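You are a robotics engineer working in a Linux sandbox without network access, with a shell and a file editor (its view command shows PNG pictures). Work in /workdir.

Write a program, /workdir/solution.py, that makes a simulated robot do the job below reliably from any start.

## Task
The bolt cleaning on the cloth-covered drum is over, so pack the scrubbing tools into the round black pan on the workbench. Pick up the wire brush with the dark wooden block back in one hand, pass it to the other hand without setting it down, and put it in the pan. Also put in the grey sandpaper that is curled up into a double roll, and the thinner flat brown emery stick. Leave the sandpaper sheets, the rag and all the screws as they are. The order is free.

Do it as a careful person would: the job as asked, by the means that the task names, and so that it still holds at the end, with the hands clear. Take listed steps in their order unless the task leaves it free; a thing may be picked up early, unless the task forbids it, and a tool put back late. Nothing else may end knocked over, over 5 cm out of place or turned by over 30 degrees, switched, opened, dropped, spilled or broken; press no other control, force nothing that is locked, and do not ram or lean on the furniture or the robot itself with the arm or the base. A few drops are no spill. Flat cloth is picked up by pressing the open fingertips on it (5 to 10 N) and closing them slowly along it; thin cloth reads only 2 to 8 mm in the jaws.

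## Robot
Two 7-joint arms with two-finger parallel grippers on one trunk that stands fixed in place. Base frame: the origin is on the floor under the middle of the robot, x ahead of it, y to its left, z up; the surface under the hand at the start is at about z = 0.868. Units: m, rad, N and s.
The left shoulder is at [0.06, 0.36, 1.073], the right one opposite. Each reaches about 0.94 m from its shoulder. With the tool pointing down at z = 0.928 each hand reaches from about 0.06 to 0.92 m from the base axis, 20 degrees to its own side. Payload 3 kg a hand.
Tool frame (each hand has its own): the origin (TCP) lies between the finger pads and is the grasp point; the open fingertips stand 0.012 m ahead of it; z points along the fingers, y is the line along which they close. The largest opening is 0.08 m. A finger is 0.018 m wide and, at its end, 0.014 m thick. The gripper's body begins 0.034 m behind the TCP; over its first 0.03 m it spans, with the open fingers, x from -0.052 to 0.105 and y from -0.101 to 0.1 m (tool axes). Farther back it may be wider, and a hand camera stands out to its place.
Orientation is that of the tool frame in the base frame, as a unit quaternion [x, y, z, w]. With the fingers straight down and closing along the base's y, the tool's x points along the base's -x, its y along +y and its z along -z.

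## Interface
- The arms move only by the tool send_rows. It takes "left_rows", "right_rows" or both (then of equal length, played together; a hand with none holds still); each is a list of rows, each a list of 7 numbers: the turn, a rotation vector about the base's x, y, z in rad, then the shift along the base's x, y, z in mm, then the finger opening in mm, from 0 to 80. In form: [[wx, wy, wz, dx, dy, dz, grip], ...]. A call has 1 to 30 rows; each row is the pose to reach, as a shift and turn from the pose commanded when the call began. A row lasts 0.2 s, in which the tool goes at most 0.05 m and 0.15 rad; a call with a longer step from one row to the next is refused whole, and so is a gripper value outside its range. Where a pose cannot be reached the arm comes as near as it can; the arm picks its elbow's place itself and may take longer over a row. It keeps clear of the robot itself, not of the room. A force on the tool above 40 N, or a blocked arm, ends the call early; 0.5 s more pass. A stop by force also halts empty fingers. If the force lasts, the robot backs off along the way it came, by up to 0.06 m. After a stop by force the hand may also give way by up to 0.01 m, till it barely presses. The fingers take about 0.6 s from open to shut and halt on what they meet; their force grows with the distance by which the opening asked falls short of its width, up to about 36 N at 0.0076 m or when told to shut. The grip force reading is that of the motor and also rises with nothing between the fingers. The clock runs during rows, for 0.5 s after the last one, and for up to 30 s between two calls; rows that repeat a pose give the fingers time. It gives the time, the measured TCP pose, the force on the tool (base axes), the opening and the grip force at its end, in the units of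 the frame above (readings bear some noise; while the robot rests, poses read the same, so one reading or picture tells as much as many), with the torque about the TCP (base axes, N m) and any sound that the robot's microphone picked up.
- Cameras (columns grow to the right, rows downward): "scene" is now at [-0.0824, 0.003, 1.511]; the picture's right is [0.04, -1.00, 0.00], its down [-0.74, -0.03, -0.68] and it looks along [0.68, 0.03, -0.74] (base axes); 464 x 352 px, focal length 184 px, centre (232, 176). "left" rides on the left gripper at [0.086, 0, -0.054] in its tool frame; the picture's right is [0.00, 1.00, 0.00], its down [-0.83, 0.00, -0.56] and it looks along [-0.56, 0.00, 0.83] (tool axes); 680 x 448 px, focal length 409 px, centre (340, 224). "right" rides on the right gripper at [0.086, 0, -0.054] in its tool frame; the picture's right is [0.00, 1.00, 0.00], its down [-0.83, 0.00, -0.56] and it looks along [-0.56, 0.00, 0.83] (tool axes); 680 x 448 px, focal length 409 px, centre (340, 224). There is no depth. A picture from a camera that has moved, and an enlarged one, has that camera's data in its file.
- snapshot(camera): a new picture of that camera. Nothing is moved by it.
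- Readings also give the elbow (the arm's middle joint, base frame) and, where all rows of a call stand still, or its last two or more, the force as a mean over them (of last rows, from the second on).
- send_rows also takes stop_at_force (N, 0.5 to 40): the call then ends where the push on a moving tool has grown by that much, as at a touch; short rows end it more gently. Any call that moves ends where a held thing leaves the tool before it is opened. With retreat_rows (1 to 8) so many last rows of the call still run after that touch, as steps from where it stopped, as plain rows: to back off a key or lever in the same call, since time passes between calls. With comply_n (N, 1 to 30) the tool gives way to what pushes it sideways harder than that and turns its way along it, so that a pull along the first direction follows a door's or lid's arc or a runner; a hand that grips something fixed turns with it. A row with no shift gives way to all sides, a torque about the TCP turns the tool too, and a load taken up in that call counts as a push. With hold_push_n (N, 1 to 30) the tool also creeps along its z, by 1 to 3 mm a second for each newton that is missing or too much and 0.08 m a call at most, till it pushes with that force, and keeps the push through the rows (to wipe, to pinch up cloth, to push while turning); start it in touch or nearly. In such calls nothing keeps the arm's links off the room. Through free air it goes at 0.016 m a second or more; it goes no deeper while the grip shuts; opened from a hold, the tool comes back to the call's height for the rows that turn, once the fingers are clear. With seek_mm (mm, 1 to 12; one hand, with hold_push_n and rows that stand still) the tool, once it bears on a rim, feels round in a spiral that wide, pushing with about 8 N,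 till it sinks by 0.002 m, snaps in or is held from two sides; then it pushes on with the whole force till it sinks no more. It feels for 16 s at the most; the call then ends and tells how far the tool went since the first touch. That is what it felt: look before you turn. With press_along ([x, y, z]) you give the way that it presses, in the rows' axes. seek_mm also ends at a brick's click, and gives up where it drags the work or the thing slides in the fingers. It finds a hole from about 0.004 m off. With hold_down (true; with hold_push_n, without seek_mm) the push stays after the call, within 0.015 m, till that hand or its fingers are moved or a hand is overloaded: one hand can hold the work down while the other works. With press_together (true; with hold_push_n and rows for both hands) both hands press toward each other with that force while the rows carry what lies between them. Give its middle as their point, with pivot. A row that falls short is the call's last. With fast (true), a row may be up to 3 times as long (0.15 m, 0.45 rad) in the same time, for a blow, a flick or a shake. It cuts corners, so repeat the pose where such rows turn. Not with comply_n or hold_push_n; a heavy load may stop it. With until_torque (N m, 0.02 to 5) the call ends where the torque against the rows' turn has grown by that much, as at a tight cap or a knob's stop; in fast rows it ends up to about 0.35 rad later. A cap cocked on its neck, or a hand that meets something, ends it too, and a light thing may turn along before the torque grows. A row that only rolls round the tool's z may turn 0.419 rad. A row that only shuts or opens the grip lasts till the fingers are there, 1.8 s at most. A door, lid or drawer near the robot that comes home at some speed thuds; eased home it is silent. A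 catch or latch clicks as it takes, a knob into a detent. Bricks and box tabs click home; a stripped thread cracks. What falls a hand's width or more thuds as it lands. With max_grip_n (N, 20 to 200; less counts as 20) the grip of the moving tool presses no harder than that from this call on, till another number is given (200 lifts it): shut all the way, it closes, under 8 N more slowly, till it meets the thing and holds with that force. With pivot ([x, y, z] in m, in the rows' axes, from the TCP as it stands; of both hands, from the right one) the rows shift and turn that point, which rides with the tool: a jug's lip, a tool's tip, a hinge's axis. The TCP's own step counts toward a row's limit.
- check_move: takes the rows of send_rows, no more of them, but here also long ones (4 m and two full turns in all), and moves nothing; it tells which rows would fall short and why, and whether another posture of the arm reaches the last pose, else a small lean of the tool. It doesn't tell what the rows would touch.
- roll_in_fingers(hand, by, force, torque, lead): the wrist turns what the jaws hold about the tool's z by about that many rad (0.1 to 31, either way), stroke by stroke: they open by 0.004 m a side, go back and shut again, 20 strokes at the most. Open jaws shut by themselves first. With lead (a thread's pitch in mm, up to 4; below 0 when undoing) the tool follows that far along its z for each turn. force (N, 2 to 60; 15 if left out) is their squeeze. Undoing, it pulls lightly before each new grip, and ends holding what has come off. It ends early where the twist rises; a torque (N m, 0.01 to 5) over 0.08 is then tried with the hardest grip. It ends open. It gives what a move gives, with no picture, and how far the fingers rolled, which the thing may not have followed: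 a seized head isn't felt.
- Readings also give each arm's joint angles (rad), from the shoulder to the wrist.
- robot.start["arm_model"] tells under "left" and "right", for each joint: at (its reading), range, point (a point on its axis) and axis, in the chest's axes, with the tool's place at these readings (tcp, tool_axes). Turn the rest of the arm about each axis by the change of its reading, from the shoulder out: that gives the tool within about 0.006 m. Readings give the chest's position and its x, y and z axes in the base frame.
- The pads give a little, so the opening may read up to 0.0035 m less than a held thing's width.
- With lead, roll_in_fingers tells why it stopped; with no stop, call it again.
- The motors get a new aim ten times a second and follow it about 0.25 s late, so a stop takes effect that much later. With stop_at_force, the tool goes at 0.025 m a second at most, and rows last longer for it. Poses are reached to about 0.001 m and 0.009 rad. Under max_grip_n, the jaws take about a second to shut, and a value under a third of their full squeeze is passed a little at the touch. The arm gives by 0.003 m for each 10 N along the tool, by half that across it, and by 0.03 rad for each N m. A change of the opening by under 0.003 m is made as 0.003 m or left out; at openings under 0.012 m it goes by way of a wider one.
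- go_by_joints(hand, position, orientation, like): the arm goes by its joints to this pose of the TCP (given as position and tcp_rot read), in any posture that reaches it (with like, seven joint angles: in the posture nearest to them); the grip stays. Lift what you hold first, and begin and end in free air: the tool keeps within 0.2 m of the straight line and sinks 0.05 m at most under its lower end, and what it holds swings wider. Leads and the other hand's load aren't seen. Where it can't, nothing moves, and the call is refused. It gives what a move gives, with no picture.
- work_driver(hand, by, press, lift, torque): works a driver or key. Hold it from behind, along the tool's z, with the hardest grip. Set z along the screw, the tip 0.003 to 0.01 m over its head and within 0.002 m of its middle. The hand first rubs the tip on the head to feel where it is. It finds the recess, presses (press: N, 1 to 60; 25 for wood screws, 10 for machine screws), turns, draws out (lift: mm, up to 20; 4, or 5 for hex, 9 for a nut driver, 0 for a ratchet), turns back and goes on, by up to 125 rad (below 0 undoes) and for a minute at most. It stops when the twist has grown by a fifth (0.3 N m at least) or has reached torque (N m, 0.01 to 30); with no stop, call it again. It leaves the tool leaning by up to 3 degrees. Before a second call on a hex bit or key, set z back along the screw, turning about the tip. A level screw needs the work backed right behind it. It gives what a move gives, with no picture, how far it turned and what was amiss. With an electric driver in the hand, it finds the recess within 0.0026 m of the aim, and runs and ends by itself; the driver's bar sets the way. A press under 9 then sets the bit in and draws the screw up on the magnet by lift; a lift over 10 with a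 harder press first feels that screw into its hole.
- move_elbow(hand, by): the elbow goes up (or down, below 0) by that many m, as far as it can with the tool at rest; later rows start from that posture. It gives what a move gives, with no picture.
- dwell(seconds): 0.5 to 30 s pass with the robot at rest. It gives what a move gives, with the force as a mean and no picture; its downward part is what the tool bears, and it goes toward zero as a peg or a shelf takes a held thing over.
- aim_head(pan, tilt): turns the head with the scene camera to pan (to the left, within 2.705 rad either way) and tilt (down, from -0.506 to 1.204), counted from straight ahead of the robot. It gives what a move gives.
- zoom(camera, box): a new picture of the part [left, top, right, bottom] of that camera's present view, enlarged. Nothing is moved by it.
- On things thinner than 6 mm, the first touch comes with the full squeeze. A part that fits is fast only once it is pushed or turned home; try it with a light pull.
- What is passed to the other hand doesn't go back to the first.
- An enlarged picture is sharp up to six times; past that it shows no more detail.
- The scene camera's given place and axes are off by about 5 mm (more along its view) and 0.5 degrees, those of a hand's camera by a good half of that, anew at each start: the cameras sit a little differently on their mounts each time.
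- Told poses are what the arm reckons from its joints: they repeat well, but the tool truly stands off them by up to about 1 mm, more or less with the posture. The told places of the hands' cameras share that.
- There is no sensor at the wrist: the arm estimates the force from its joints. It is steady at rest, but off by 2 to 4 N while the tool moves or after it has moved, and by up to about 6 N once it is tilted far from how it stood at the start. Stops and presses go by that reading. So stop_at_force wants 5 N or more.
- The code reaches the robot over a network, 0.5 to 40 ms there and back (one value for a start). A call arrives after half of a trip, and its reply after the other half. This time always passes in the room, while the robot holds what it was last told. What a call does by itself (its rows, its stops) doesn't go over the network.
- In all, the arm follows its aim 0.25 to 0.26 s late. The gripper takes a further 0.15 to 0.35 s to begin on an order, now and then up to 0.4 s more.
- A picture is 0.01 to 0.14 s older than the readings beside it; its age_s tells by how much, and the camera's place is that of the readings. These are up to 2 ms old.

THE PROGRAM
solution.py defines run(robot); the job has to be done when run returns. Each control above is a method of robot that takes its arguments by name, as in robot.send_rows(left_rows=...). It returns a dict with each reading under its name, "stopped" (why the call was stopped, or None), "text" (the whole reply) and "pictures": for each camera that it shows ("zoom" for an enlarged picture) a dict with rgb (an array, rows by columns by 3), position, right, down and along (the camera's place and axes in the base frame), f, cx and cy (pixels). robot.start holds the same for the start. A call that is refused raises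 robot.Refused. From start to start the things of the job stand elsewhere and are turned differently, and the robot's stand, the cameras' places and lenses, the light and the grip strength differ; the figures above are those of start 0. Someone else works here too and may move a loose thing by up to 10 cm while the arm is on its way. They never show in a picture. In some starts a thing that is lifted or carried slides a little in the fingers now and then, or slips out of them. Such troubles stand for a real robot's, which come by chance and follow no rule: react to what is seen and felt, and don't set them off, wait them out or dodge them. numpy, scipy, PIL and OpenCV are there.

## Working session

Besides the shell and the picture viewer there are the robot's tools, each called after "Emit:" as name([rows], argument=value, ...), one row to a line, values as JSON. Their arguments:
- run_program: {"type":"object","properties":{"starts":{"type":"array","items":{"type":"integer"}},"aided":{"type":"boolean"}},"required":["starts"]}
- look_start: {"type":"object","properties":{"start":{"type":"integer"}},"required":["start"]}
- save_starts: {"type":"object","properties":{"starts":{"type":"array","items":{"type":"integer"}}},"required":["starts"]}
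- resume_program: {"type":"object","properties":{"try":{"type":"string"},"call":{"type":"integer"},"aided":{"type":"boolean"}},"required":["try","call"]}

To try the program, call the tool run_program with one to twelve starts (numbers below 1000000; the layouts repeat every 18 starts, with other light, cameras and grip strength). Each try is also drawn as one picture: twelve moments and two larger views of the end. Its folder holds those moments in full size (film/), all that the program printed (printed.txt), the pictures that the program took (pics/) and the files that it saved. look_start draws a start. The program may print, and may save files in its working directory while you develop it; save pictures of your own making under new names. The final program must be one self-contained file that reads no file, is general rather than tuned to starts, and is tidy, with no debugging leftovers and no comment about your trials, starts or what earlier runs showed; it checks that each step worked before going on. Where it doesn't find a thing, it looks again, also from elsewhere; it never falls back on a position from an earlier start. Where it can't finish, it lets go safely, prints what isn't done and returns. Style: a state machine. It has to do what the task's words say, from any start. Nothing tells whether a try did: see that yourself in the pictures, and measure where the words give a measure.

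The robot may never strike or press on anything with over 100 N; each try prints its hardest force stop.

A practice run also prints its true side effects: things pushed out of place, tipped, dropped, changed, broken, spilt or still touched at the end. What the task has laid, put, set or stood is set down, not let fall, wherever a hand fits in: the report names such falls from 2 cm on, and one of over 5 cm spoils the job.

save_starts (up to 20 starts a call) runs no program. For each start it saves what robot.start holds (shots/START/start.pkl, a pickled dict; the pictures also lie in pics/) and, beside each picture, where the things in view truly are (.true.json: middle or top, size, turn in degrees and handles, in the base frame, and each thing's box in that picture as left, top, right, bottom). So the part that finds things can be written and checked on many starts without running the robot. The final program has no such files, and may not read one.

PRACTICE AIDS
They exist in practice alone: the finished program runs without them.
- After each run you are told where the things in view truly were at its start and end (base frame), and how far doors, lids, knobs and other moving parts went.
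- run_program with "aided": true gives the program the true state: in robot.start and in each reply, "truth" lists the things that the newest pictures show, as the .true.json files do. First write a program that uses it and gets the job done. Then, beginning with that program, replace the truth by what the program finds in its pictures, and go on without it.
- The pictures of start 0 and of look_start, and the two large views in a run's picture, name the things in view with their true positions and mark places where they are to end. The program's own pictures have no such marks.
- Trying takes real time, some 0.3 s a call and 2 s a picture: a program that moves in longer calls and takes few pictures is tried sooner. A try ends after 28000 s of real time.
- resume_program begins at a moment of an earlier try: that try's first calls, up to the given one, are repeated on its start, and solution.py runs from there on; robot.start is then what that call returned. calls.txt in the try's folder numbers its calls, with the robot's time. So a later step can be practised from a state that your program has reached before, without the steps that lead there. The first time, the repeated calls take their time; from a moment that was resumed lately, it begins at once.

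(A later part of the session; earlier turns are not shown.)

```bash
cd /workdir && cat dev/p0_head.py dev/p1_geo.py dev/p2_vision.py
```

```text
"""Pack the wire brush, the sandpaper roll and the emery stick into the black pan.

The roll and the stick are set down along the two sides of the pan. The brush is then
picked up, passed between the facing hands and set down in the lane left between them.
Lengths are in m and angles in rad; a pose is a 4 x 4 matrix in the base frame.
"""
from collections import Counter
from dataclasses import astuple, dataclass, replace
from enum import Enum, IntEnum, auto

import cv2
import numpy as np
from scipy import ndimage
from scipy.spatial.transform import Rotation


# ---------------------------------------------------------------- the things

BENCH_Z = 0.868
CLOTH_Z = BENCH_Z + 0.001
CLUTTER_Z = BENCH_Z + 0.035
PAN_FLOOR_Z = BENCH_Z + 0.004
PAN_RIM_Z = BENCH_Z + 0.066
PAN_FLOOR_RADIUS = 0.088
PAN_RIM_RADIUS = 0.105
BLOCK_THICKNESS = 0.022
BRISTLE_SPAN = (-0.080, 0.028)


@dataclass(frozen=True)
class Kind:
    name: str
    length: float
    width: float
    height: float
    squeeze: float = 0
    held_gap: tuple = ()


ROLL = Kind("sandpaper roll", 0.123, 0.029, 0.017, 20, (0.010, 0.034))
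STICK = Kind("emery stick", 0.102, 0.017, 0.009, 20, (0.005, 0.023))
BRUSH = Kind("wire brush", 0.170, 0.051, 0.048, 200, (0.016, 0.060))
PAN = Kind("black pan", 2 * PAN_RIM_RADIUS, 2 * PAN_RIM_RADIUS, PAN_RIM_Z - BENCH_Z)
KINDS = (STICK, ROLL, BRUSH)


class Bristles(IntEnum):
    """Where the brush's bristles point, seen along it towards its bare end, which is its own +x."""
    NONE, LEFT, RIGHT, UP, DOWN = 0, 1, -1, 2, -2

    @property
    def side(self):
        return int(self) if abs(self) == 1 else 0

    @property
    def roll(self):
        return np.arctan2(int(self / 2), self.side)


@dataclass(frozen=True, eq=False)
class Spot:
    """A thing at rest on something of height base."""
    kind: Kind
    xy: np.ndarray
    yaw: float
    base: float = CLOTH_Z
    bristles: Bristles = Bristles.NONE

    @property
    def pose(self):
        return make_pose([*self.xy, self.base + self.kind.height / 2], turn_about("z", self.yaw))

    def is_near(self, other, distance, angle):
        turn = wrap(self.yaw - other.yaw, 2 * np.pi if self.bristles.side else np.pi)
        apart = np.linalg.norm(self.local(other.xy) / [1.5, 1])
        same_lie = self.bristles is other.bristles and abs(self.base - other.base) < distance
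        return same_lie and apart < distance and abs(turn) < angle

    def local(self, points):
        """The x and y of points in the thing's own axes."""
        return (points[..., :2] - self.xy) @ turn_about("z", self.yaw)[:2, :2]


def footprint(kind, bristles):
    """The rectangles (x0, x1, y0, y1) that a thing covers, in its own axes."""
    x, y = kind.length / 2, kind.width / 2
    if not bristles.side:
        return [(-x, x, -y, y)]
    back, face, tips = bristles.side * np.array([-y, BLOCK_THICKNESS - y, y])
    return [(-x, x, *sorted((back, face))), (*BRISTLE_SPAN, *sorted((face, tips)))]


# ---------------------------------------------------------------- geometry and the arms' build

HANDS = ("left", "right")
OTHER = {"left": "right", "right": "left"}
SIDE = {"left": 1, "right": -1}
SHOULDER = {hand: np.array([0.06, 0.36 * SIDE[hand], 1.073]) for hand in HANDS}
UPPER_ARM, FOREARM, WRIST_OFFSET, TOOL_LENGTH = 0.3266, 0.3928, 0.088, 0.207
TWIST_MIDDLE, TWIST_HALF_RANGE = -0.785, 2.862
MAX_OPENING = 0.08
FINGER_TIP, FINGER_WIDTH, FINGER_THICKNESS = 0.012, 0.018, 0.014
CAMERA_PLACE = np.array([0.086, 0.0, -0.054])
CAMERA_LEAN = np.radians(34)
UP = np.array([0.0, 0.0, 1.0])


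def unit(vectors):
    return vectors / np.maximum(np.linalg.norm(vectors, axis=-1, keepdims=True), 1e-9)


def dot(a, b):
    return np.sum(a * b, axis=-1)


def wrap(angle, period=2 * np.pi):
    return (angle + period / 2) % period - period / 2


def heading(angle):
    return np.stack([np.cos(angle), np.sin(angle)], axis=-1)


def combinations(*ranges):
    """Every combination of the values, as one flat array for each range."""
    return [grid.ravel() for grid in np.meshgrid(*ranges, indexing="ij")]


def lattice(xs, ys, zs):
    return np.stack(combinations(xs, ys, zs), axis=-1).astype(float)


def turn_about(axis, angle):
    turn = np.asarray(angle, float)[..., None] * np.eye(3)["xyz".index(axis)]
    return Rotation.from_rotvec(turn).as_matrix()


def make_pose(position, rotation=np.eye(3)):
    position = np.asarray(position, float)
    pose = np.zeros((*np.broadcast_shapes(position.shape[:-1], rotation.shape[:-2]), 4, 4))
    pose[..., :3, :3], pose[..., :3, 3], pose[..., 3, 3] = rotation, position, 1
    return pose


def tool_rotation(yaw, pitch=0.0, roll=0.0):
    """Fingers down; at yaw 0 the camera is on the robot's side, and pitch raises its side."""
    return turn_about("z", yaw) @ turn_about("y", np.pi + pitch) @ turn_about("x", roll)


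def raised(pose, height):
    return make_pose(np.asarray(height)[..., None] * UP) @ pose


def shifted(pose, xy):
    return make_pose([*xy, 0]) @ pose


def at_height(pose, z):
    return raised(pose, z - pose[..., 2, 3])


def backed_off(pose, distance):
    return pose @ make_pose([0, 0, -distance])


def transform(pose, points):
    return points @ np.swapaxes(pose[..., :3, :3], -1, -2) + pose[..., None, :3, 3]


def difference(a, b):
    """The distance and the angle between two poses."""
    turn = Rotation.from_matrix(a[:3, :3] @ b[:3, :3].T)
    return np.linalg.norm(a[:3, 3] - b[:3, 3]), turn.magnitude()


def azimuth(hand, xy):
    return np.arctan2(xy[1] - SHOULDER[hand][1], xy[0] - SHOULDER[hand][0])


def posture(hand, poses):
    """The shoulder-to-wrist distance and the last joint's angle of an elbow-up arm."""
    x, z = poses[..., :3, 0], poses[..., :3, 2]
    flange = poses[..., :3, 3] - TOOL_LENGTH * z - SHOULDER[hand]
    forearm = flange
    for _ in range(3):
        outward = unit(forearm - dot(forearm, z)[..., None] * z)
        wrist = flange - WRIST_OFFSET * outward
        stretch, line = np.linalg.norm(wrist, axis=-1), unit(wrist)
        cosine = (stretch ** 2 + FOREARM ** 2 - UPPER_ARM ** 2) / (2 * stretch * FOREARM)
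        droop = 0.7 * np.arccos(np.clip(cosine, -1, 1))[..., None]
        forearm = line * np.cos(droop) - unit(UP - line[..., 2:] * line) * np.sin(droop)
    twist = -SIDE[hand] * np.arctan2(dot(np.cross(outward, -x), z), dot(outward, -x))
    return stretch, TWIST_MIDDLE + wrap(twist - TWIST_MIDDLE)


def elbow_swivel(hand, pose, elbow):
    """How far the elbow is swung from its highest place, about the line from shoulder to wrist."""
    line = unit(pose[:3, 3] - TOOL_LENGTH * pose[:3, 2] - SHOULDER[hand])
    upper_arm = np.asarray(elbow) - SHOULDER[hand]
    return np.arccos(np.clip(unit(upper_arm - (upper_arm @ line) * line) @ unit(UP - line[2] * line), -1, 1))


def excess(value, limit, scale):
    return (np.maximum(value - limit, 0) / scale) ** 2


def strain(hand, poses):
    """A cost for poses near the arm's limits; infinite beyond them."""
    stretch, twist = posture(hand, poses)
    spare = TWIST_HALF_RANGE - np.abs(twist - TWIST_MIDDLE)
    cost = excess(stretch, 0.685, 0.015) + excess(-stretch, -0.36, 0.04) + excess(-spare, -0.5, 0.2)
    return np.where((stretch > 0.714) | (spare < 0.1), np.inf, cost)


FINGERTIP_POINTS = lattice([-FINGER_WIDTH / 2, FINGER_WIDTH / 2], [0, FINGER_THICKNESS], [FINGER_TIP])
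FINGER_POINTS = np.vstack([FINGERTIP_POINTS, lattice([-0.010, 0.010], [0.026], [-0.024])])
BODY_POINTS = np.vstack([
    lattice([-0.018, 0, 0.018], np.linspace(-0.093, 0.093, 25), [-0.034]),
    lattice([-0.021, 0, 0.021], [-0.101, 0.101], [-0.044]),
    lattice([-0.052, -0.044, -0.036, -0.028], [-0.017, 0, 0.017], [-0.044]),
    lattice([0.082, 0.090, 0.098, 0.106], [-0.013, 0.013], [-0.049]),
    lattice(np.linspace(0.035, 0.075, 6), [0], [-0.068]),
])


def on_fingers(points, opening):
    """Points of the shut finger at +y, on both fingers at an opening or at each of an array of them."""
    moved = points + np.asarray(opening)[..., None, None] * np.array([0, 0.5, 0])
    return np.concatenate([moved, moved * [1, -1, 1]], axis=-2)


def lowest(points):
    return points[..., 2].min(axis=-1)


# ---------------------------------------------------------------- pictures

PAD_FACE_X = 0.0112
USUAL_PAD_LIGHT = 4.28
TONE_SOFTNESS = np.float32([0.12, 0.02, 0.02, 0.015])
OUTLINE_POINTS = 64


def mirrored(points):
    """Points of the finger at +y together with their twins on the other finger."""
    return np.vstack([points, points * [1, -1, 1]])


def offsets(steps, count):
    """A grid of three-part offsets, count steps either way."""
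    return lattice(*(np.arange(-count, count + 1) * step if step else [0] for step in steps))


class View:
    """A picture and its camera. The channels of its tones are the logarithms of lightness,
    of red over green and of green over blue, and the roughness."""

    def __init__(self, picture):
        self.position = np.array(picture["position"], float)
        self.axes = np.array([picture["right"], picture["down"], picture["along"]], float)
        self.focal, self.centre = picture["f"], np.array([picture["cx"], picture["cy"]]) - 0.5
        rgb = cv2.GaussianBlur(np.asarray(picture["rgb"], np.float32), (0, 0), 1.0)
        red, green, blue = cv2.split(np.log(rgb + 4))
        light = (red + green + blue) / 3
        detail = np.abs(light - cv2.medianBlur(light, 5)) + np.abs(light - cv2.GaussianBlur(light, (0, 0), 2.0))
        rough = cv2.medianBlur(np.minimum(detail * 1000, 255).astype(np.uint8), 13).astype(np.float32) / 1000
        self.tones = cv2.merge([light, red - green, green - blue, rough])
        self.visible = np.ones(light.shape, np.float32)
        self._likeness = {}

    def project(self, points):
        local = (points - self.position) @ self.axes.T
        return (self.centre + self.focal * local[..., :2] / np.maximum(local[..., 2:], 0.005)).astype(np.float32)

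    def sample(self, image, points):
        """The image's values at a two-axis array of points; 0 outside the picture."""
        return cv2.remap(image, self.project(points), None, cv2.INTER_LINEAR)

    def along_sight(self, pose, z):
        """The pose moved to a height along its line of sight."""
        ray = pose[:3, 3] - self.position
        return make_pose(self.position + ray * (z - self.position[2]) / ray[2], pose[:3, :3])

    def hide(self, solid, margin=6):
        """Leave whatever is behind a convex solid out of account."""
        hull = cv2.convexHull(self.project(solid)).round().astype(np.int32)
        cv2.fillConvexPoly(self.visible, hull, 0)
        cv2.polylines(self.visible, [hull], True, 0, 2 * margin)

    def likeness(self, colour):
        """For each pixel, how well it has the colour, from 0 to 1."""
        if colour not in self._likeness:
            low, high = np.float32(astuple(colour)).T
            off = (self.tones - np.clip(self.tones, low, high)) / TONE_SOFTNESS
            self._likeness[colour] = np.exp(-0.5 * np.minimum(np.einsum("ijk,ijk->ij", off, off), 40))
        return self._likeness[colour]

    def outline(self, solid):
        """Evenly spaced points on a convex solid's outline, and the way outward from each."""
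        corners = solid[cv2.convexHull(self.project(solid), returnPoints=False)[:, 0]]
        sides = np.roll(corners, -1, axis=0) - corners
        outward = np.cross(sides, unit(corners + sides / 2 - self.position))
        ends = np.cumsum([0, *np.linalg.norm(outward, axis=-1)])
        place = np.interp((np.arange(OUTLINE_POINTS) + 0.5) / OUTLINE_POINTS * ends[-1], ends, range(len(ends)))
        side = place.astype(int)
        return corners[side] + (place - side)[:, None] * sides[side], unit(outward)[side]


class HandCamera:
    """Corrects a hand camera's place and colours by the finger pads in its pictures."""

    def __init__(self, picture, tool, gap):
        view = View(picture)
        self.mount_error = self._find_mount_error(view, tool, gap)
        view.position += tool[:3, :3] @ self.mount_error
        self.cast = self._pad_tone(view, tool, gap)[1:3]

    @staticmethod
    def _find_mount_error(view, tool, gap):
        """The camera's shift, in tool axes, that puts the pads' outer edges where they are seen."""
        side = lattice([PAD_FACE_X], [gap / 2 + 0.0078], np.linspace(-0.0064, 0.0056, 8))
        slope = [PAD_FACE_X, gap / 2 + 0.0067, -0.0074] - np.linspace(0.0005, 0.004, 5)[:, None] * [0, 1, 1]
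        edges = mirrored(np.vstack([side, slope]))
        to_white = mirrored(unit(np.repeat([[0, 1, 0], [0, 1, -1]], [len(side), len(slope)], axis=0)))
        error, light = np.zeros(3), view.tones[..., 0] - USUAL_PAD_LIGHT - 0.5
        for step in (0.0016, 0.0006, 0.0002):
            errors = error + offsets([step] * 3, 8)
            contrast = sum(np.sign(reach) * view.sample(light, transform(tool, edges + reach * to_white - errors[:, None]))
                           for reach in (step, -step, 0.0004, -0.0004))
            error = errors[np.argmax(contrast.mean(axis=-1))]
        return error

    @staticmethod
    def _pad_tone(view, tool, gap):
        points = mirrored(lattice([PAD_FACE_X], gap / 2 + np.array([0.003, 0.005]), np.linspace(-0.005, 0.005, 6)))
        return np.median(view.sample(view.tones, transform(tool, points)[None])[0], axis=0)

    def view(self, picture, tool, gap):
        view = View(picture)
        view.position += tool[:3, :3] @ self.mount_error
        view.tones -= np.float32([(self._pad_tone(view, tool, gap)[0] + USUAL_PAD_LIGHT) / 2, *self.cast, 0])
        finger = np.vstack([lattice([-PAD_FACE_X, PAD_FACE_X], gap / 2 + np.array([-0.002, thickness]), [z])
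                            for thickness, z in ((0.013, 0.008), (0.028, -0.03))])
        for side in (-1, 1):
            view.hide(transform(tool, finger * [1, side, 1]))
        return view


# ---------------------------------------------------------------- finding things

MAP_CELL = 0.004
MAP_REACH = 0.46
SURE_MATCH = 0.57
FAIR_MATCH = 0.45
UNSEEN_MATCH = 0.35


@dataclass(frozen=True)
class Colour:
    """The range of a surface in each channel of a view's tones, relative to the finger pads."""
    light: tuple
    red: tuple
    yellow: tuple
    rough: tuple = (0, 1)


GREY_GRIT = Colour((0.00, 0.90), (0.03, 0.19), (-0.09, -0.03))
BROWN_GRIT = Colour((-0.15, 0.50), (0.10, 0.25), (-0.055, -0.005))
BRUSH_BROWN = Colour((-1.60, 0.30), (0.08, 0.21), (0.04, 0.19))
DARK_WOOD = Colour((-1.30, 0.25), (0.075, 0.21), (0.04, 0.19), (0, 0.065))
WIRE = Colour((-1.60, 0.90), (0.06, 0.21), (0.03, 0.17), (0.075, 1))
PAN_BLACK = Colour((-1.50, 0.36), (-0.03, 0.02), (-0.075, -0.01))
CLOTH_BLUE = Colour((-0.90, 0.15), (-0.11, -0.05), (-0.20, -0.12))
CLOTH_GOLD = Colour((-0.30, 0.60), (0.05, 0.30), (0.12, 0.60))
BENCH_WOOD = Colour((-0.30, 0.80), (0.03, 0.08), (0.05, 0.10), (0, 0.04))
MEAN_REDNESS = {ROLL: (0.03, 0.12), STICK: (0.145, 0.25)}


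def rod(length, width, height):
    """The corners of a bar with round sides."""
    y, z = heading(np.radians(np.arange(15, 360, 30))).T * height / 2
    section = np.column_stack([np.zeros(len(y)), y + np.sign(y) * (width - height) / 2, z])
    return np.vstack([section + [end * length / 2, 0, 0] for end in (-1, 1)])


BRUSH_BACK, BRUSH_FACE = -BRUSH.width / 2, BLOCK_THICKNESS - BRUSH.width / 2
BLOCK = np.vstack([lattice([-0.085, 0.085], [BRUSH_BACK + 0.003, BRUSH_FACE], [-0.0235, 0.0235]),
                   lattice([-0.082, 0.082], [BRUSH_BACK], [-0.020, 0.020])])
BARE_END = lattice(np.linspace(0.045, 0.075, 7), [(BRUSH_BACK + BRUSH_FACE) / 2], [-0.018, 0, 0.018])
TUFT = lattice(BRISTLE_SPAN, [BRUSH_FACE, BRUSH_FACE + 0.025], [-0.019, 0.019])
RIM = np.column_stack([PAN_RIM_RADIUS * heading(np.radians(np.arange(0, 360, 7.5))), np.zeros(48)]) * 0.985
PARTS = {ROLL: [(GREY_GRIT, rod(0.119, 0.026, 0.014))], STICK: [(BROWN_GRIT, rod(0.100, 0.017, 0.009))],
         BRUSH: [(DARK_WOOD, BLOCK), (WIRE, TUFT)], PAN: [(PAN_BLACK, RIM)]}
UPTURNED_BRUSH = [(BRUSH_BROWN, BLOCK), (WIRE, TUFT * [1, 1, 1.15])]
BRUSH_SAG, UPTURNED_RISE = 0.07, 0.008


@dataclass(frozen=True, eq=False)
class Match:
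    """How well a thing's outline fits a picture at a pose, and what share of it is in sight."""
    pose: np.ndarray
    score: float
    share: float

    @property
    def merit(self):
        return self.score * self.share + UNSEEN_MATCH * (1 - self.share)


def slide_on_top(pose, x, y, turn):
    """The pose moved along and across its own x and turned, all on the level."""
    along = pose[:3, 0]
    shift = x[:, None] * along + y[:, None] * np.cross(UP, along)
    return make_pose(pose[:3, 3] + shift, turn_about("z", turn) @ pose[:3, :3])


def slide_in_fingers(pose, x, z, turn):
    """The pose moved and turned in its own x-z plane."""
    return pose @ make_pose(np.column_stack([x, np.zeros(len(x)), z]), turn_about("y", turn))


def outline_scores(view, parts, pose, poses, band):
    """For poses near pose: how much more each part has its colour just inside its outline
    than just outside, summed over the share of the outline that is in sight; and that share."""
    eye = (view.position - pose[:3, 3]) @ pose[:3, :3]
    moves, covers, contrasts, sights = poses @ np.linalg.inv(pose), [], [], []
    for colour, solid in sorted(parts, key=lambda part: np.linalg.norm((part[1].mean(axis=0) - eye)[1:])):
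        points, outward = view.outline(transform(pose, solid))
        free = np.ones(len(points), bool)
        for cover in covers:
            free &= ((points - band * outward - view.position) @ cover.T > 0).any(axis=-1)
        covers.append(outward)
        for reach in (band, band / 2.5) if free.any() else ():
            inner, outer = (transform(moves, points[free] + way * reach * outward[free]) for way in (-1, 1))
            likeness = view.likeness(colour)
            contrasts.append(view.sample(likeness, inner) - view.sample(likeness, outer))
            sights.append(view.sample(view.visible, inner) * view.sample(view.visible, outer))
    sight = np.hstack(sights)
    return (np.hstack(contrasts) * sight).mean(axis=-1), sight.mean(axis=-1)


def fit(view, parts, pose, steps, slide=slide_on_top, bands=(0.007, 0.005, 0.004)):
    """The best match near pose, searched on ever finer grids."""
    for level, band in enumerate(bands):
        grid = offsets(np.array(steps) / 2.8 ** level, 3)
        poses = slide(pose, *grid.T)
        contrast, share = outline_scores(view, parts, pose, poses, band)
        best = np.argmax(contrast + UNSEEN_MATCH * (1 - share) - np.abs(grid) @ [0.3, 0.3, 0.01] * share)
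        pose = poses[best]
    return Match(pose, contrast[best] / max(share[best], 0.05), share[best])


def candidates(view, kind, colour, solid, count=3):
    """Rough level poses at which a map of the colour looks most like that solid part of a thing."""
    z = CLOTH_Z + kind.height - 0.004
    cells = np.arange(-MAP_REACH, MAP_REACH, MAP_CELL)
    points = lattice(view.position[0] + cells, view.position[1] + cells, [z]).reshape(len(cells), -1, 3)
    colour_map = view.sample(cv2.blur(view.likeness(colour) * view.visible, (3, 3)), points)
    cells = np.arange(-32, 33) * MAP_CELL
    around = lattice(cells, cells, [0]).reshape(len(cells), -1, 3)
    yaws, responses = [0.0] if kind is PAN else np.radians(np.arange(0, 180, 7.5)), []
    for yaw in yaws:
        if kind is PAN:
            beyond = np.linalg.norm(around, axis=-1) - PAN_RIM_RADIUS
        else:
            beyond = (np.abs(around @ turn_about("z", yaw)) - np.ptp(solid, axis=0) / 2)[..., :2].max(axis=-1)
        spare = 0.012 if kind is BRUSH else 0.002
        inner, outer = (beyond < 0) & (beyond > -0.03), (beyond > spare) & (beyond < spare + 0.012)
        responses.append(cv2.filter2D(colour_map, -1, np.float32(inner / inner.sum() - outer / outer.sum())))
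    best = np.max(responses, axis=0)
    peaks = np.argwhere((best == ndimage.maximum_filter(best, 15)) & (best > 0.25))
    peaks = sorted(map(tuple, peaks), key=lambda cell: -best[cell])[:count]
    return [make_pose(points[cell], turn_about("z", yaws[np.argmax([r[cell] for r in responses])])) for cell in peaks]


def yaw_of(pose):
    return np.arctan2(pose[1, 0], pose[0, 0])


def spot_of(kind, pose, **lie):
    return Spot(kind, pose[:2, 3], yaw_of(pose), **lie)


def brush_parts(bristles):
    return UPTURNED_BRUSH if bristles is Bristles.UP else PARTS[BRUSH]


def bare_end_seen(view, pose):
    """From -1 to 1, whether there is wood where the brush's block should reach beyond the bristles."""
    wood = (2 * view.likeness(BRUSH_BROWN) - 1) * view.visible
    return view.sample(wood, transform(pose, BARE_END)[None]).mean()


def match_brush(view, rough, lies):
    """The best match of the brush, among those ways to lie, with its block near a rough pose."""
    def best(options, steps, bands):
        found = [(fit(view, brush_parts(bristles), pose, steps, bands=bands), bristles) for pose, bristles in options]
        return max(found, key=lambda pair: pair[0].merit + 0.1 * bare_end_seen(view, pair[0].pose))

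    def lying(bristles, yaw):
        rotation = turn_about("z", yaw) @ turn_about("x", bristles.roll - BRUSH_SAG * bristles.side)
        pose = make_pose(rough[:3, 3] - rotation @ BLOCK.mean(axis=0), rotation)
        return at_height(pose, CLOTH_Z + BRUSH.height / 2 + UPTURNED_RISE * (bristles is Bristles.UP)), bristles

    match, bristles = best([lying(lie, yaw_of(rough) + flip) for lie in lies for flip in (0, np.pi)],
                           (0.008, 0.005, 0.04), (0.008, 0.006))
    end_for_end = match.pose @ make_pose([sum(BRISTLE_SPAN), 0, 0], turn_about("y", np.pi))
    match, bristles = best([(match.pose, bristles), (end_for_end, Bristles(-bristles.side or bristles))],
                           (0.004, 0.001, 0.01), (0.006, 0.005))
    return match, spot_of(BRUSH, match.pose, bristles=bristles)


def grit_likeness(view):
    return np.maximum(view.likeness(GREY_GRIT), view.likeness(BROWN_GRIT))


def has_own_redness(view, kind, pose):
    points = transform(pose, lattice(np.linspace(-0.45, 0.45, 24) * kind.length,
                                     np.array([-0.3, -0.2, 0.2, 0.3]) * kind.width, [0]))[None]
    weight = view.sample(view.visible * grit_likeness(view), points)
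    redness = (view.sample(view.tones, points)[..., 1] * weight).sum() / max(weight.sum(), 1)
    return MEAN_REDNESS[kind][0] < redness < MEAN_REDNESS[kind][1]


def rod_matches(view, kind, rough, pan):
    """The matches of a rod near a rough pose: at the level of the bench, and perched on the pan's rim."""
    for base in (CLOTH_Z, PAN_RIM_Z) if pan else (CLOTH_Z,):
        pose = view.along_sight(rough, base + kind.height / 2)
        if base == CLOTH_Z or abs(np.linalg.norm(pose[:2, 3] - pan.xy) - 0.9 * PAN_RIM_RADIUS) < 0.015:
            match = fit(view, PARTS[kind], pose, (0.006, 0.003, 0.04), bands=(0.007, 0.006, 0.005))
            if has_own_redness(view, kind, match.pose):
                yield match, spot_of(kind, match.pose, base=base)


def matches(view, kind, known=None, pan=None):
    """The matches of a thing in a view, each with its spot, the best first; known is where it was seen before."""
    starts = candidates(view, kind, *PARTS[kind][0])
    if known is not None:
        starts.append(known.pose @ make_pose(BLOCK.mean(axis=0) * known.bristles.side))
    if kind is PAN:
        found = [fit(view, PARTS[PAN], at_height(pose, PAN_RIM_Z), (0.005, 0.005, 0)) for pose in starts]
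        found = [(match, spot_of(PAN, match.pose)) for match in found]
    elif kind is BRUSH:
        found = [match_brush(view, pose, list(Bristles)[1:]) for pose in starts]
        found += [match_brush(view, pose, [Bristles.UP])
                  for pose in candidates(view, BRUSH, BRUSH_BROWN, BLOCK[:, [0, 2, 1]], count=2)]
    else:
        found = [pair for pose in starts for pair in rod_matches(view, kind, pose, pan)]
    return sorted(found, key=lambda pair: -pair[0].merit)


def is_believable(match, spot, known):
    """A poorer match will do where the thing was seen before."""
    if known is not None and spot.is_near(known, 0.015, 0.15) and match.share > 0.25:
        needed = FAIR_MATCH
    elif match.share > (0.3 if spot.kind is PAN else 0.85):
        needed = SURE_MATCH
    else:
        return False
    if spot.kind is PAN:
        needed += 0.25 * (1 - match.share)
    elif spot.kind is BRUSH:
        needed += 0.05 if spot.bristles is Bristles.DOWN else -0.05
    return match.score > needed


def pan_offset(view, xy):
    """How far from xy the pan stands, by the part of its rim that a close view shows; infinite if it shows none."""
    match = fit(view, PARTS[PAN], make_pose([*xy, PAN_RIM_Z]), (0.005, 0.005, 0))
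    return np.linalg.norm(match.pose[:2, 3] - xy) if match.share > 0.06 and match.score > 0.35 else np.inf


def held_solids(hold):
    return [solid @ turn_about("x", hold.bristles.roll).T for _, solid in PARTS[hold.kind]]


def clutter(view):
    """A function that tells how far sets of points lie on things other than the cloth or the bench."""
    grounds = (CLOTH_BLUE, CLOTH_GOLD, BENCH_WOOD)
    other = cv2.medianBlur(np.uint8(255 - 255 * np.max([view.likeness(colour) for colour in grounds], axis=0)), 9)
    other = cv2.dilate(other, np.ones((7, 7), np.uint8)) / np.float32(255) * view.visible
    return lambda points: view.sample(other, points).mean(axis=-1)


def lies_on_cloth(view, spot):
    points = transform(spot.pose, lattice(np.linspace(-0.07, 0.07, 15), [-0.03, -0.02, 0.02, 0.03], [0]))[None]
    cloth = np.maximum(view.likeness(CLOTH_BLUE), view.likeness(CLOTH_GOLD)) * view.visible
    return view.sample(cloth, points).sum() > 0.4 * view.sample(view.visible, points).sum()


def cloth_change(before, after, xy):
    """How much the pattern on the cloth around xy differs between two views, from 0 to about 1."""
    cells = np.arange(-0.12, 0.12, 0.0015)
    points = lattice(xy[0] + cells, xy[1] + cells, [CLOTH_Z]).reshape(len(cells), -1, 3)
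    blue = np.float32(before.sample(before.likeness(CLOTH_BLUE), points) > 0.5)
    cloth = cv2.morphologyEx(cv2.medianBlur(blue, 5), cv2.MORPH_CLOSE, np.ones((17, 17)))
    sight = cloth * before.sample(before.visible, points) * after.sample(after.visible, points)
    a, b = (cv2.GaussianBlur(view.sample(view.likeness(CLOTH_GOLD), points) * sight, (0, 0), 1.5)
            for view in (before, after))
    return np.abs(a - b).sum() / (a.sum() + b.sum() + 60)


class Eyes:
    """Finds the things with the hand cameras."""

    def __init__(self, robot, arms):
        self.robot, self.arms, self.glimpses = robot, arms, {}
        self.cameras = {hand: HandCamera(robot.start["pictures"][hand], arms.pose(hand), arms.gap(hand))
                        for hand in HANDS}

    def view(self, hand, picture=None):
        picture = picture or self.robot.snapshot(camera=hand)["pictures"][hand]
        tool, hold = self.arms.pose(hand), self.arms.holds.get(hand)
        view = self.cameras[hand].view(picture, tool, self.arms.gap(hand))
        if hold is not None:
            for solid in held_solids(hold):
                view.hide(transform(tool @ hold.pose, solid), margin=14)
        return view

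    def find(self, view, known):
        """The spots of the things at rest in a view, by kind. Doubtful sightings go into glimpses."""
        found, self.glimpses, held = {}, {}, [hold.kind for hold in self.arms.holds.values()]
        for kind in (kind for kind in (PAN, *KINDS) if kind not in held):
            for match, spot in matches(view, kind, known.get(kind), found.get(PAN, known.get(PAN))):
                if is_believable(match, spot, known.get(kind)):
                    found.setdefault(kind, spot)
                elif match.merit > FAIR_MATCH and match.share > 0.3:
                    self.glimpses.setdefault(kind, spot.xy)
        return found

    def measure_brush(self, hold):
        """The hold on the brush as the other hand's camera sees it."""
        view, tool = self.view(OTHER[hold.hand]), self.arms.pose(hold.hand)
        block = (BRUSH_BROWN if hold.bristles.side else DARK_WOOD, held_solids(hold)[0])
        match = max((fit(view, [block], pose, (0.012, 0.006, 0.07), slide_in_fingers, (0.01, 0.007, 0.005))
                     for pose in slide_in_fingers(tool @ hold.pose, *offsets((0, 0, 0.4), 1).T)),
                    key=lambda match: match.merit)
        return replace(hold, pose=np.linalg.inv(tool) @ match.pose) if match.score > FAIR_MATCH else hold

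    def measure_rod(self, hold, view):
        """The hold on the roll or the stick, from where it is seen to end in its own hand's view."""
        kind, reaches = hold.kind, np.arange(-0.02, hold.kind.length, 0.001)
        points = lattice(hold.sign * reaches, np.array([-0.3, -0.2, 0.2, 0.3]) * kind.width, [0.3 * kind.height])
        points = transform(self.arms.pose(hold.hand) @ hold.pose, points).reshape(len(reaches), -1, 3)
        in_picture = view.sample(np.ones_like(view.visible), points).min(axis=-1)
        grit = view.sample(grit_likeness(view), points).mean(axis=-1)
        end = np.argmax(np.cumsum((grit - 0.4) * in_picture))
        slide = reaches[end] - kind.length / 2
        if abs(slide) < 0.008 or grit[:end + 1].sum() < 10 or (slide < 0 and not in_picture[end:end + 4].all()):
            return hold
        return replace(hold, pose=hold.pose @ make_pose([hold.sign * slide, 0, 0]))
```

```bash
cd /workdir && cat dev/p3_plan.py
```

```text
# ---------------------------------------------------------------- planning

TRAVEL_Z = BENCH_Z + 0.115
LANE_HALF_WIDTH = 0.034
TIP_CLEARANCE = 0.0038
LEAST_TIP_CLEARANCE = 0.0014
BRUSH_GRIP_DEPTH = 0.011
UPTURNED_GRIP_DEPTH = 0.0145
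PASS_Z = BENCH_Z + 0.195
PASS_SPACING = 0.028
NUDGE_RUN_UP = 0.004
EASY_REACH = 0.77


@dataclass(frozen=True, eq=False)
class Hold:
    """A thing in a hand; pose is the thing's in the tool frame, with its z towards the palm."""
    kind: Kind
    hand: str
    pose: np.ndarray
    bristles: Bristles

    @property
    def pitch(self):
        return np.arctan2(self.pose[0, 2], -self.pose[2, 2])

    @property
    def along(self):
        """Where the fingers are along the thing's own x."""
        return np.linalg.inv(self.pose)[0, 3]

    @property
    def sign(self):
        """1 if the thing's own x points to the camera's side, else -1."""
        return np.sign(self.pose[0, 0])


@dataclass(frozen=True, eq=False)
class Grasp:
    """The open fingers of a leaning hand stop by headroom above pose, and sink on once they are narrowed."""
    pose: np.ndarray
    opening: float
    headroom: float
    hold: Hold
    cost: float


@dataclass(frozen=True, eq=False)
class Placing:
    """The tool's pose where the thing, or the hand before it, meets the pan."""
    pose: np.ndarray
    floor_gap: float
    cost: float


@dataclass(frozen=True, eq=False)
class Nudge:
    """A level push with the fingertips, by shift from the tool's pose."""
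    hand: str
    pose: np.ndarray
    opening: float
    shift: np.ndarray
    cost: float


class Scene:
    """Where the pan and the things at rest were last seen."""

    def __init__(self):
        self.spots = {}

    @property
    def pan(self):
        return self.spots[PAN].xy

    def in_pan(self, kind):
        return (kind in self.spots and PAN in self.spots and self.spots[kind].base < PAN_RIM_Z
                and np.linalg.norm(self.spots[kind].xy - self.pan) < PAN_FLOOR_RADIUS)

    def contents(self):
        return [self.spots[kind] for kind in KINDS if self.in_pan(kind)]

    def update(self, found):
        """Take in new spots; what lies in the pan has moved with it."""
        for spot in self.contents() if PAN in found else ():
            self.spots[spot.kind] = replace(spot, xy=spot.xy + found[PAN].xy - self.pan)
        self.spots.update(found)
        for spot in self.contents():
            self.spots[spot.kind] = replace(spot, base=PAN_FLOOR_Z)

    def heights(self, points, margin, without=None):
        """The top of whatever is known to be under the points, each thing grown by margin."""
        radius = np.linalg.norm(points[..., :2] - self.pan, axis=-1)
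        top = np.interp(radius + margin, [PAN_FLOOR_RADIUS, PAN_RIM_RADIUS - 0.002],
                        [PAN_FLOOR_Z, PAN_RIM_Z])
        top[radius - margin > PAN_RIM_RADIUS] = BENCH_Z
        for spot in self.spots.values():
            if spot.kind not in (PAN, without):
                x, y = np.moveaxis(spot.local(points), -1, 0)
                for x0, x1, y0, y1 in footprint(spot.kind, spot.bristles):
                    over = (x > x0 - margin) & (x < x1 + margin) & (y > y0 - margin) & (y < y1 + margin)
                    top[over] = np.maximum(top[over], spot.base + spot.kind.height)
        return top

    def clearance(self, points, margin, without=None):
        """How far the nearest of each set of points stays above whatever is under it."""
        return (points[..., 2] - self.heights(points, margin, without)).min(axis=-1)

    def lane_yaw(self):
        """The direction in which the things are to lie in the pan."""
        for spot in self.contents():
            return spot.yaw
        nearest = min(HANDS, key=lambda hand: np.linalg.norm(self.pan - SHOULDER[hand][:2]))
        return azimuth(nearest, self.pan)


def underside(hold):
    """Points on the held thing's lower face, in the tool frame."""
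    faces = [lattice(np.linspace(x0, x1, 7), [y0, (y0 + y1) / 2, y1], [-hold.kind.height / 2])
             for x0, x1, y0, y1 in footprint(hold.kind, hold.bristles)]
    return transform(hold.pose, np.vstack(faces))


def carrying_pose(hold, pose):
    """The pose, raised as far as it takes for the hand and the held thing to pass over the pan's rim."""
    lacking = PAN_RIM_Z + 0.02 - lowest(transform(pose, underside(hold)))
    return raised(pose, max(lacking, TRAVEL_Z - pose[2, 3], 0))


def is_clear(hold, pose, scene):
    points = np.vstack([BODY_POINTS, on_fingers(FINGER_POINTS, hold.kind.width), underside(hold)])
    return scene.clearance(transform(pose, points), 0.003) > 0


def release_opening(kind):
    return kind.width + 0.010


def narrow_opening(kind):
    return kind.width + 0.007


def turning_cost(hand, starts, ends):
    return np.abs(posture(hand, starts)[1] - posture(hand, ends)[1]) / 1.5


def plan_placing(hold, scene, start=None):
    """The pose that lays the held thing lowest in the pan, clear of the brush's lane.
    Without the pose from which the tool is to start, it is only a quick estimate.

    The hand is as wide as the pan, so it leans sideways, one end inside and one over the rim."""
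    brush, quick = hold.kind is BRUSH, start is None
    if brush:
        across, rolls = np.arange(-0.021, 0.022, 0.007 if quick else 0.003), [0]
    else:
        across, rolls = np.arange(-0.06, 0.061, 0.012 if quick else 0.004), [-22, -16, -11, 0, 11, 16, 22]
    turns = [0, 180] if quick else [0, 180, -8, 8, 172, 188, *range(30, 180, 30), *range(210, 360, 30)]
    turn, v, slope, roll = combinations(np.radians(turns), across, np.radians([0, -7, 7]), np.radians(rolls))
    lane = scene.lane_yaw()
    rotation = tool_rotation(lane + turn, hold.pitch + slope, roll)
    middle = rotation @ hold.pose[:3, 3]
    xy = scene.pan + v[:, None] * heading(lane + turn + np.pi / 2) - middle[:, :2]
    poses = make_pose(np.column_stack([xy, np.zeros(len(xy))]), rotation)

    def touch_height(points, margin):
        return -scene.clearance(points, margin, without=hold.kind)

    thing = transform(poses, underside(hold))
    fingers = transform(poses, on_fingers(FINGER_POINTS, release_opening(hold.kind)))
    body = transform(poses, BODY_POINTS)
    thing_z = touch_height(thing, 0.001)
    z = np.max([thing_z, touch_height(fingers, 0.003), touch_height(body, 0.005) + 0.003,
                CLUTTER_Z - 0.01 - lowest(body)], axis=0)
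    floor_gap = z + lowest(thing) - PAN_FLOOR_Z
    fall = z + middle[:, 2] - PAN_FLOOR_Z - hold.kind.height / 2
    poses = raised(poses, z)

    cost = (fall / 0.004 + (z - thing_z) / 0.004 + excess(fall, 0.012, 0.003)
            + (touch_height(thing, 0.005) - thing_z) / 0.02 + (roll / 0.3) ** 2 + (slope / 0.2) ** 2
            + strain(hold.hand, at_height(poses, TRAVEL_Z)))
    if not brush and not scene.in_pan(BRUSH):
        offset = dot(thing[..., :2] - scene.pan, heading(lane + np.pi / 2))
        clear = np.maximum(offset.min(axis=-1), -offset.max(axis=-1))
        cost += np.maximum(LANE_HALF_WIDTH + 0.006 - clear, 0) / 0.003
    if not quick:
        cost += turning_cost(hold.hand, start, poses)
    cost[fall > 0.04] = np.inf
    best = np.argmin(cost)
    return Placing(poses[best], floor_gap[best], cost[best])


def hold_of(kind, hand, sign, along, pitch, bristles):
    """The hold that results from shutting the fingers at a place along a thing's x."""
    rotation = tool_rotation(np.pi * (sign > 0), pitch)
    if kind is BRUSH:
        z = kind.height / 2 - (UPTURNED_GRIP_DEPTH if bristles is Bristles.UP else BRUSH_GRIP_DEPTH)
    else:
        clearance = max(TIP_CLEARANCE - 0.0045 * np.sin(pitch), LEAST_TIP_CLEARANCE)
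        z = clearance - kind.height / 2 - (FINGERTIP_POINTS @ rotation[2]).min()
    return Hold(kind, hand, np.linalg.inv(make_pose([along, 0, z], rotation)), bristles)


def possible_holds(kind, hand, bristles, signs=(-1, 1)):
    """Holds that keep the fingers on the thing's full width, each with a cost."""
    if kind is not BRUSH:
        places, pitches = [-0.041, -0.03, -0.015, 0, 0.015, 0.03, 0.041], [0, 4, 8, 15, 22, 30, 38]
    elif bristles.side:
        places, pitches = [-0.06, -0.045, -0.03, -0.016, 0, 0.014], [-13, -7, 0, 8, 15, 22, 30]
    else:
        places, pitches = [-0.05, -0.034, -0.017, 0, 0.017, 0.034], [-13, -7, 0, 8, 15, 22, 30]
    return [(hold_of(kind, hand, sign, along, pitch, bristles), (along / 0.03) ** 2 + (pitch / 0.35) ** 2)
            for sign, along, pitch in zip(*combinations(signs, places, np.radians(pitches)))]


def plan_receiving(given, scene, cache):
    """The other hand's hold on the brush, from the opposite side, and its cost."""
    hand, options = OTHER[given.hand], [(None, np.inf)]
    for hold, cost in possible_holds(BRUSH, hand, Bristles(-given.bristles), signs=[given.sign]):
        if abs(hold.along - given.along) >= PASS_SPACING and hold.pitch >= -1e-6:
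            options.append((hold, cost + rough_placing(hold, scene, cache).cost))
    return min(options, key=lambda option: option[1])


def rough_placing(hold, scene, cache):
    key = (hold.hand, hold.bristles.side, hold.sign * hold.bristles.side,
           round(hold.sign * hold.along, 4), round(hold.pitch, 3))
    if key not in cache:
        cache[key] = plan_placing(hold, scene)
    return cache[key]


def evasions(kind, in_pan):
    """Rows of a skew, a lean and a shift towards the raised side, by which the hand can clear
    a tall neighbour or reach farther. The shutting fingers then bring the thing into line."""
    if kind is BRUSH:
        return lattice(np.radians([0, -14, 14]), np.radians([0, -10, 10]), [0])
    if in_pan:
        return lattice(np.radians([0, -15, 15, -30, 30, -42, 42]), np.radians([-6, 6, -9, 9]),
                       np.arange(0, 0.026, 0.005))
    return np.vstack([lattice(np.radians([0, -12, 12, -25, 25, -40, 40, -52, 52]), np.radians([0, -4, 4]), [0]),
                      lattice(np.radians([0, -12, 12]), np.radians([-8, 8]), np.arange(0.002, 0.024, 0.005))])


def grasp_options(spot, hand, scene, litter, failed):
    """Grasps that are in reach and clear of the other things, the cheapest first."""
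    kind = spot.kind
    holds, hold_costs = zip(*possible_holds(kind, hand, spot.bristles))
    rows = evasions(kind, scene.in_pan(kind))
    index, row = combinations(np.arange(len(holds)), np.arange(len(rows)))
    skew, lean, shift = rows[row].T
    poses = (spot.pose @ make_pose(np.outer(shift * np.sign(lean), [0, 1, 0]), turn_about("x", lean))
             @ np.linalg.inv([hold.pose for hold in holds])[index])
    poses[:, :3, :3] = turn_about("z", skew) @ poses[:, :3, :3]
    spare = 0.0228 if kind is BRUSH else np.where(shift > 0, 0.010, 0.016)
    openings = (kind.width + 2 * shift) / np.cos(skew) + FINGER_WIDTH * np.abs(np.tan(skew)) + spare

    def lacking_height(opening, clearance):
        return np.maximum(spot.base + clearance - lowest(transform(poses, on_fingers(FINGERTIP_POINTS, opening))), 0)

    poses = raised(poses, lacking_height(narrow_opening(kind), 0.0005))
    headroom = lacking_height(openings, LEAST_TIP_CLEARANCE)
    fingers = transform(raised(poses, headroom), on_fingers(FINGER_POINTS, openings))
    body = transform(poses, BODY_POINTS)
    cost = (np.array(hold_costs)[index] + (skew / 0.2) ** 2 + (lean / 0.08) ** 2 + shift / 0.005
            + strain(hand, at_height(poses, TRAVEL_Z)) + excess(-lowest(body), -CLUTTER_Z - 0.008, 0.008)
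            + np.clip(0.004 - scene.clearance(body, 0.008, kind), 0, 0.004) / 0.001
            + 3 * (scene.clearance(fingers, 0.006, kind) < -0.001))
    if kind is BRUSH:
        cost += 6 * ((skew != 0) | (lean != 0))
    elif kind is STICK:
        cost += np.maximum((poses[:, :2, 3] - spot.xy) @ unit(spot.xy), 0) / 0.015
    if litter is not None and kind is not BRUSH:
        cost += 12 * litter(transform(poses, on_fingers(FINGERTIP_POINTS, openings)))
    for grasp in failed:
        unlike = np.sum(((poses - grasp.pose)[:, :3] / [0.7, 0.7, 0.7, 0.02]) ** 2, axis=1)
        cost += 5 / (1 + unlike[:, 3]) + 5 * (grasp.hold.hand == hand) / (1 + unlike.sum(axis=1))
    blocked = ((scene.clearance(body, 0.003, kind) < (-0.002 if scene.in_pan(kind) else 0.002))
               | (scene.clearance(fingers, 0.001, kind) < -0.001))
    cost[blocked | (openings > MAX_OPENING) | (lowest(body) < spot.base + kind.height + 0.001)] = np.inf
    return (Grasp(poses[i], openings[i], headroom[i], holds[index[i]], cost[i]) for i in np.argsort(cost)
            if np.isfinite(cost[i]))


def plan_grasp(spot, scene, hands, to_pass, litter=None, failed=()):
    """The cheapest grasp from which the thing can go on into the pan, or None.

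    It shuns what litter reports under the fingertips, and grasps like those that failed."""
    best, cache = None, {}
    for hand in hands:
        for grasp in grasp_options(spot, hand, scene, litter, failed):
            if best is not None and grasp.cost > best.cost:
                break
            if to_pass:
                onward = plan_receiving(grasp.hold, scene, cache)[1]
            else:
                placing = rough_placing(grasp.hold, scene, cache)
                onward = placing.cost + turning_cost(hand, grasp.pose, placing.pose)
            if np.isfinite(onward) and (best is None or grasp.cost + onward < best.cost):
                best = replace(grasp, cost=grasp.cost + onward)
    return best


def awkwardness(spot, scene, hands):
    """How far a thing is from where a hand can take it: near the pan's middle, or well outside and in easy reach."""
    x, y = np.abs(spot.local(scene.pan))
    if scene.in_pan(spot.kind):
        return abs(y - 0.014) + max(x - 0.03, 0)
    from_pan = np.hypot(x if spot.kind is BRUSH else x + spot.kind.length / 2, 0.6 * y)
    from_shoulder = min(np.linalg.norm(spot.xy - SHOULDER[hand][:2]) for hand in hands)
    return max(PAN_RIM_RADIUS + 0.06 - from_pan, 0) + max(from_shoulder - EASY_REACH, 0)


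def plan_push(spot, scene, hand, behind, shift):
    """The best way for a hand to push a thing by shift, with the fingertips set down at behind."""
    way = unit(shift)
    turn, pitch, lean, opening = combinations(np.radians([0, 90, 180, 270]), np.radians([-36, -20, 0, 8, 20, 36]),
                                              np.radians([0, -13, 13, -21, 21, -26, 26]), [0.002, MAX_OPENING])
    poses = make_pose([0, 0, 0], tool_rotation(np.arctan2(way[1], way[0]) + turn, pitch, lean))
    tips = transform(poses, on_fingers(FINGERTIP_POINTS, opening))
    low = tips[..., 2] < lowest(tips)[:, None] + 0.003
    middle = np.sum(tips[..., :2] * low[..., None], axis=1) / low.sum(axis=1)[:, None]
    lead = np.where(low, (tips[..., :2] - middle[:, None]) @ way, 0).max(axis=1)
    tip_z = spot.base + max(0.0025, spot.kind.height - 0.025)
    poses[:, :3, 3] = np.column_stack([behind - middle - np.outer(lead, way), tip_z - lowest(tips)])
    fingers = on_fingers(FINGER_POINTS, opening)
    room = scene.clearance(transform(poses, fingers), 0.001)
    for part in np.linspace(0, 1, 5):
        moved = shifted(poses, part * shift)
        room = np.min([room, scene.clearance(transform(moved, fingers), 0.002, spot.kind),
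                       scene.clearance(transform(moved, BODY_POINTS), 0.004) - 0.002], axis=0)
    cost = (strain(hand, at_height(poses, TRAVEL_Z)) + (pitch / 0.4) ** 2 + (lean / 0.4) ** 2
            + excess(-lowest(transform(poses, BODY_POINTS)), -CLUTTER_Z, 0.01) + np.where(room < 0, np.inf, 0))
    best = np.argmin(cost)
    return Nudge(hand, poses[best], opening[best], shift, cost[best])


def plan_nudge(spot, scene, hands):
    """The push that best frees a thing which lies where it cannot be taken, or None.

    The bench ends on the robot's side of the pan, so nothing is pushed on that way."""
    kind, inside, nudges = spot.kind, scene.in_pan(spot.kind), []
    if inside and kind is BRUSH:
        return None
    for quarter, length in zip(*combinations(range(4), np.arange(0.008, 0.1, 0.006))):
        way = heading(spot.yaw + quarter * np.pi / 2)
        after = replace(spot, xy=spot.xy + length * way)
        gain = awkwardness(spot, scene, hands) - awkwardness(after, scene, hands)
        axis = after.xy + np.outer(np.linspace(-0.5, 0.5, 7) * kind.length, heading(spot.yaw))
        radii = np.linalg.norm(axis - scene.pan, axis=-1)
        on_top = way[0] > -0.3 or after.xy[0] > scene.pan[0] - 0.05
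        beside = radii.min() > PAN_FLOOR_RADIUS + kind.width - STICK.width
        fits = radii.max() < PAN_FLOOR_RADIUS if inside else beside and on_top
        if fits and gain > 0.005:
            behind = spot.xy - way * ((kind.width if quarter % 2 else kind.length) / 2 + NUDGE_RUN_UP)
            if quarter % 2 == 0:
                behind += np.mean(footprint(kind, spot.bristles)[0][2:]) * heading(spot.yaw + np.pi / 2)
            for hand in hands:
                nudge = plan_push(spot, scene, hand, behind, way * (length + NUDGE_RUN_UP))
                nudges.append(replace(nudge, cost=nudge.cost + (length - 3 * gain) / 0.01))
    return min((nudge for nudge in nudges if np.isfinite(nudge.cost)), key=lambda nudge: nudge.cost, default=None)


def plan_crossing(scene):
    """Where things are to cross from the drum to the bench: on the far side of the brush's way to the pan,
    well clear of the corner in which the bench's edge meets the drum."""
    brush = scene.spots[BRUSH].xy
    way = scene.pan - brush
    across = unit(np.array([way[1], -way[0]]))
    return brush + 0.35 * way + 0.05 * across * np.sign(across @ brush)


@dataclass(frozen=True, eq=False)
class Meeting:
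    """Where the brush is passed: the hands lie level and face each other, cameras towards the robot."""
    middle: np.ndarray
    yaw: np.ndarray

    def brush(self, hold, swing):
        rotation = (turn_about("z", self.yaw) @ turn_about("x", -SIDE[hold.hand] * swing)
                    @ turn_about("z", np.pi * (hold.sign > 0)))
        return make_pose(self.middle, rotation)

    def passing(self, hold):
        return self.brush(hold, np.pi / 2) @ np.linalg.inv(hold.pose)

    def showing(self, hold):
        """The holder's pose that turns the brush's side towards the watching hand."""
        return self.brush(hold, 0) @ np.linalg.inv(hold.pose)

    def watching(self, hand):
        rotation = turn_about("z", self.yaw) @ turn_about("x", -SIDE[hand] * np.pi / 2) @ tool_rotation(0.0)
        return make_pose(self.middle, rotation) @ make_pose([0.05, 0, -0.19])


def plan_meeting(holds, wanted_xy):
    """The meeting nearest to wanted_xy that suits both arms, or None."""
    dx, dy, yaw = combinations(np.arange(-0.3, 0.01, 0.02), np.arange(-0.2, 0.21, 0.025),
                               np.radians(np.arange(-30, 31, 10)))
    middles = np.column_stack([wanted_xy[0] + dx, wanted_xy[1] + dy, np.full(len(dx), PASS_Z)])
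    meetings = Meeting(middles, yaw)
    cost = (dx / 0.06) ** 2 + (dy / 0.04) ** 2 + (yaw / 0.3) ** 2
    for hand in HANDS:
        cost += strain(hand, meetings.watching(hand))
    for hold in holds:
        cost += strain(hold.hand, meetings.passing(hold)) + strain(hold.hand, meetings.showing(hold))
    best = np.argmin(cost)
    return Meeting(middles[best], yaw[best]) if np.isfinite(cost[best]) else None


def plan_view(hand, target, distance, yaw):
    """A pose whose camera looks down on target from about that distance and tool yaw, or None."""
    turn, pitch, scale = combinations(np.radians(np.arange(-180, 180, 15)),
                                      np.radians([30, 22, 14, 5, -5, -15]), [1, 0.85, 1.2])
    rotation = tool_rotation(yaw + turn, pitch)
    lean = CAMERA_LEAN - 0.08
    to_target = CAMERA_PLACE + (distance * scale)[:, None] * np.array([-np.sin(lean), 0, np.cos(lean)])
    poses = make_pose(target - np.einsum("nij,nj->ni", rotation, to_target), rotation)
    cost = strain(hand, poses) + (turn / 0.7) ** 2 + ((lean - pitch) / 0.25) ** 2 + ((scale - 1) / 0.15) ** 2
    cost[poses[:, 2, 3] < TRAVEL_Z] = np.inf
    best = np.argmin(cost)
    return poses[best] if np.isfinite(cost[best]) else None
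```

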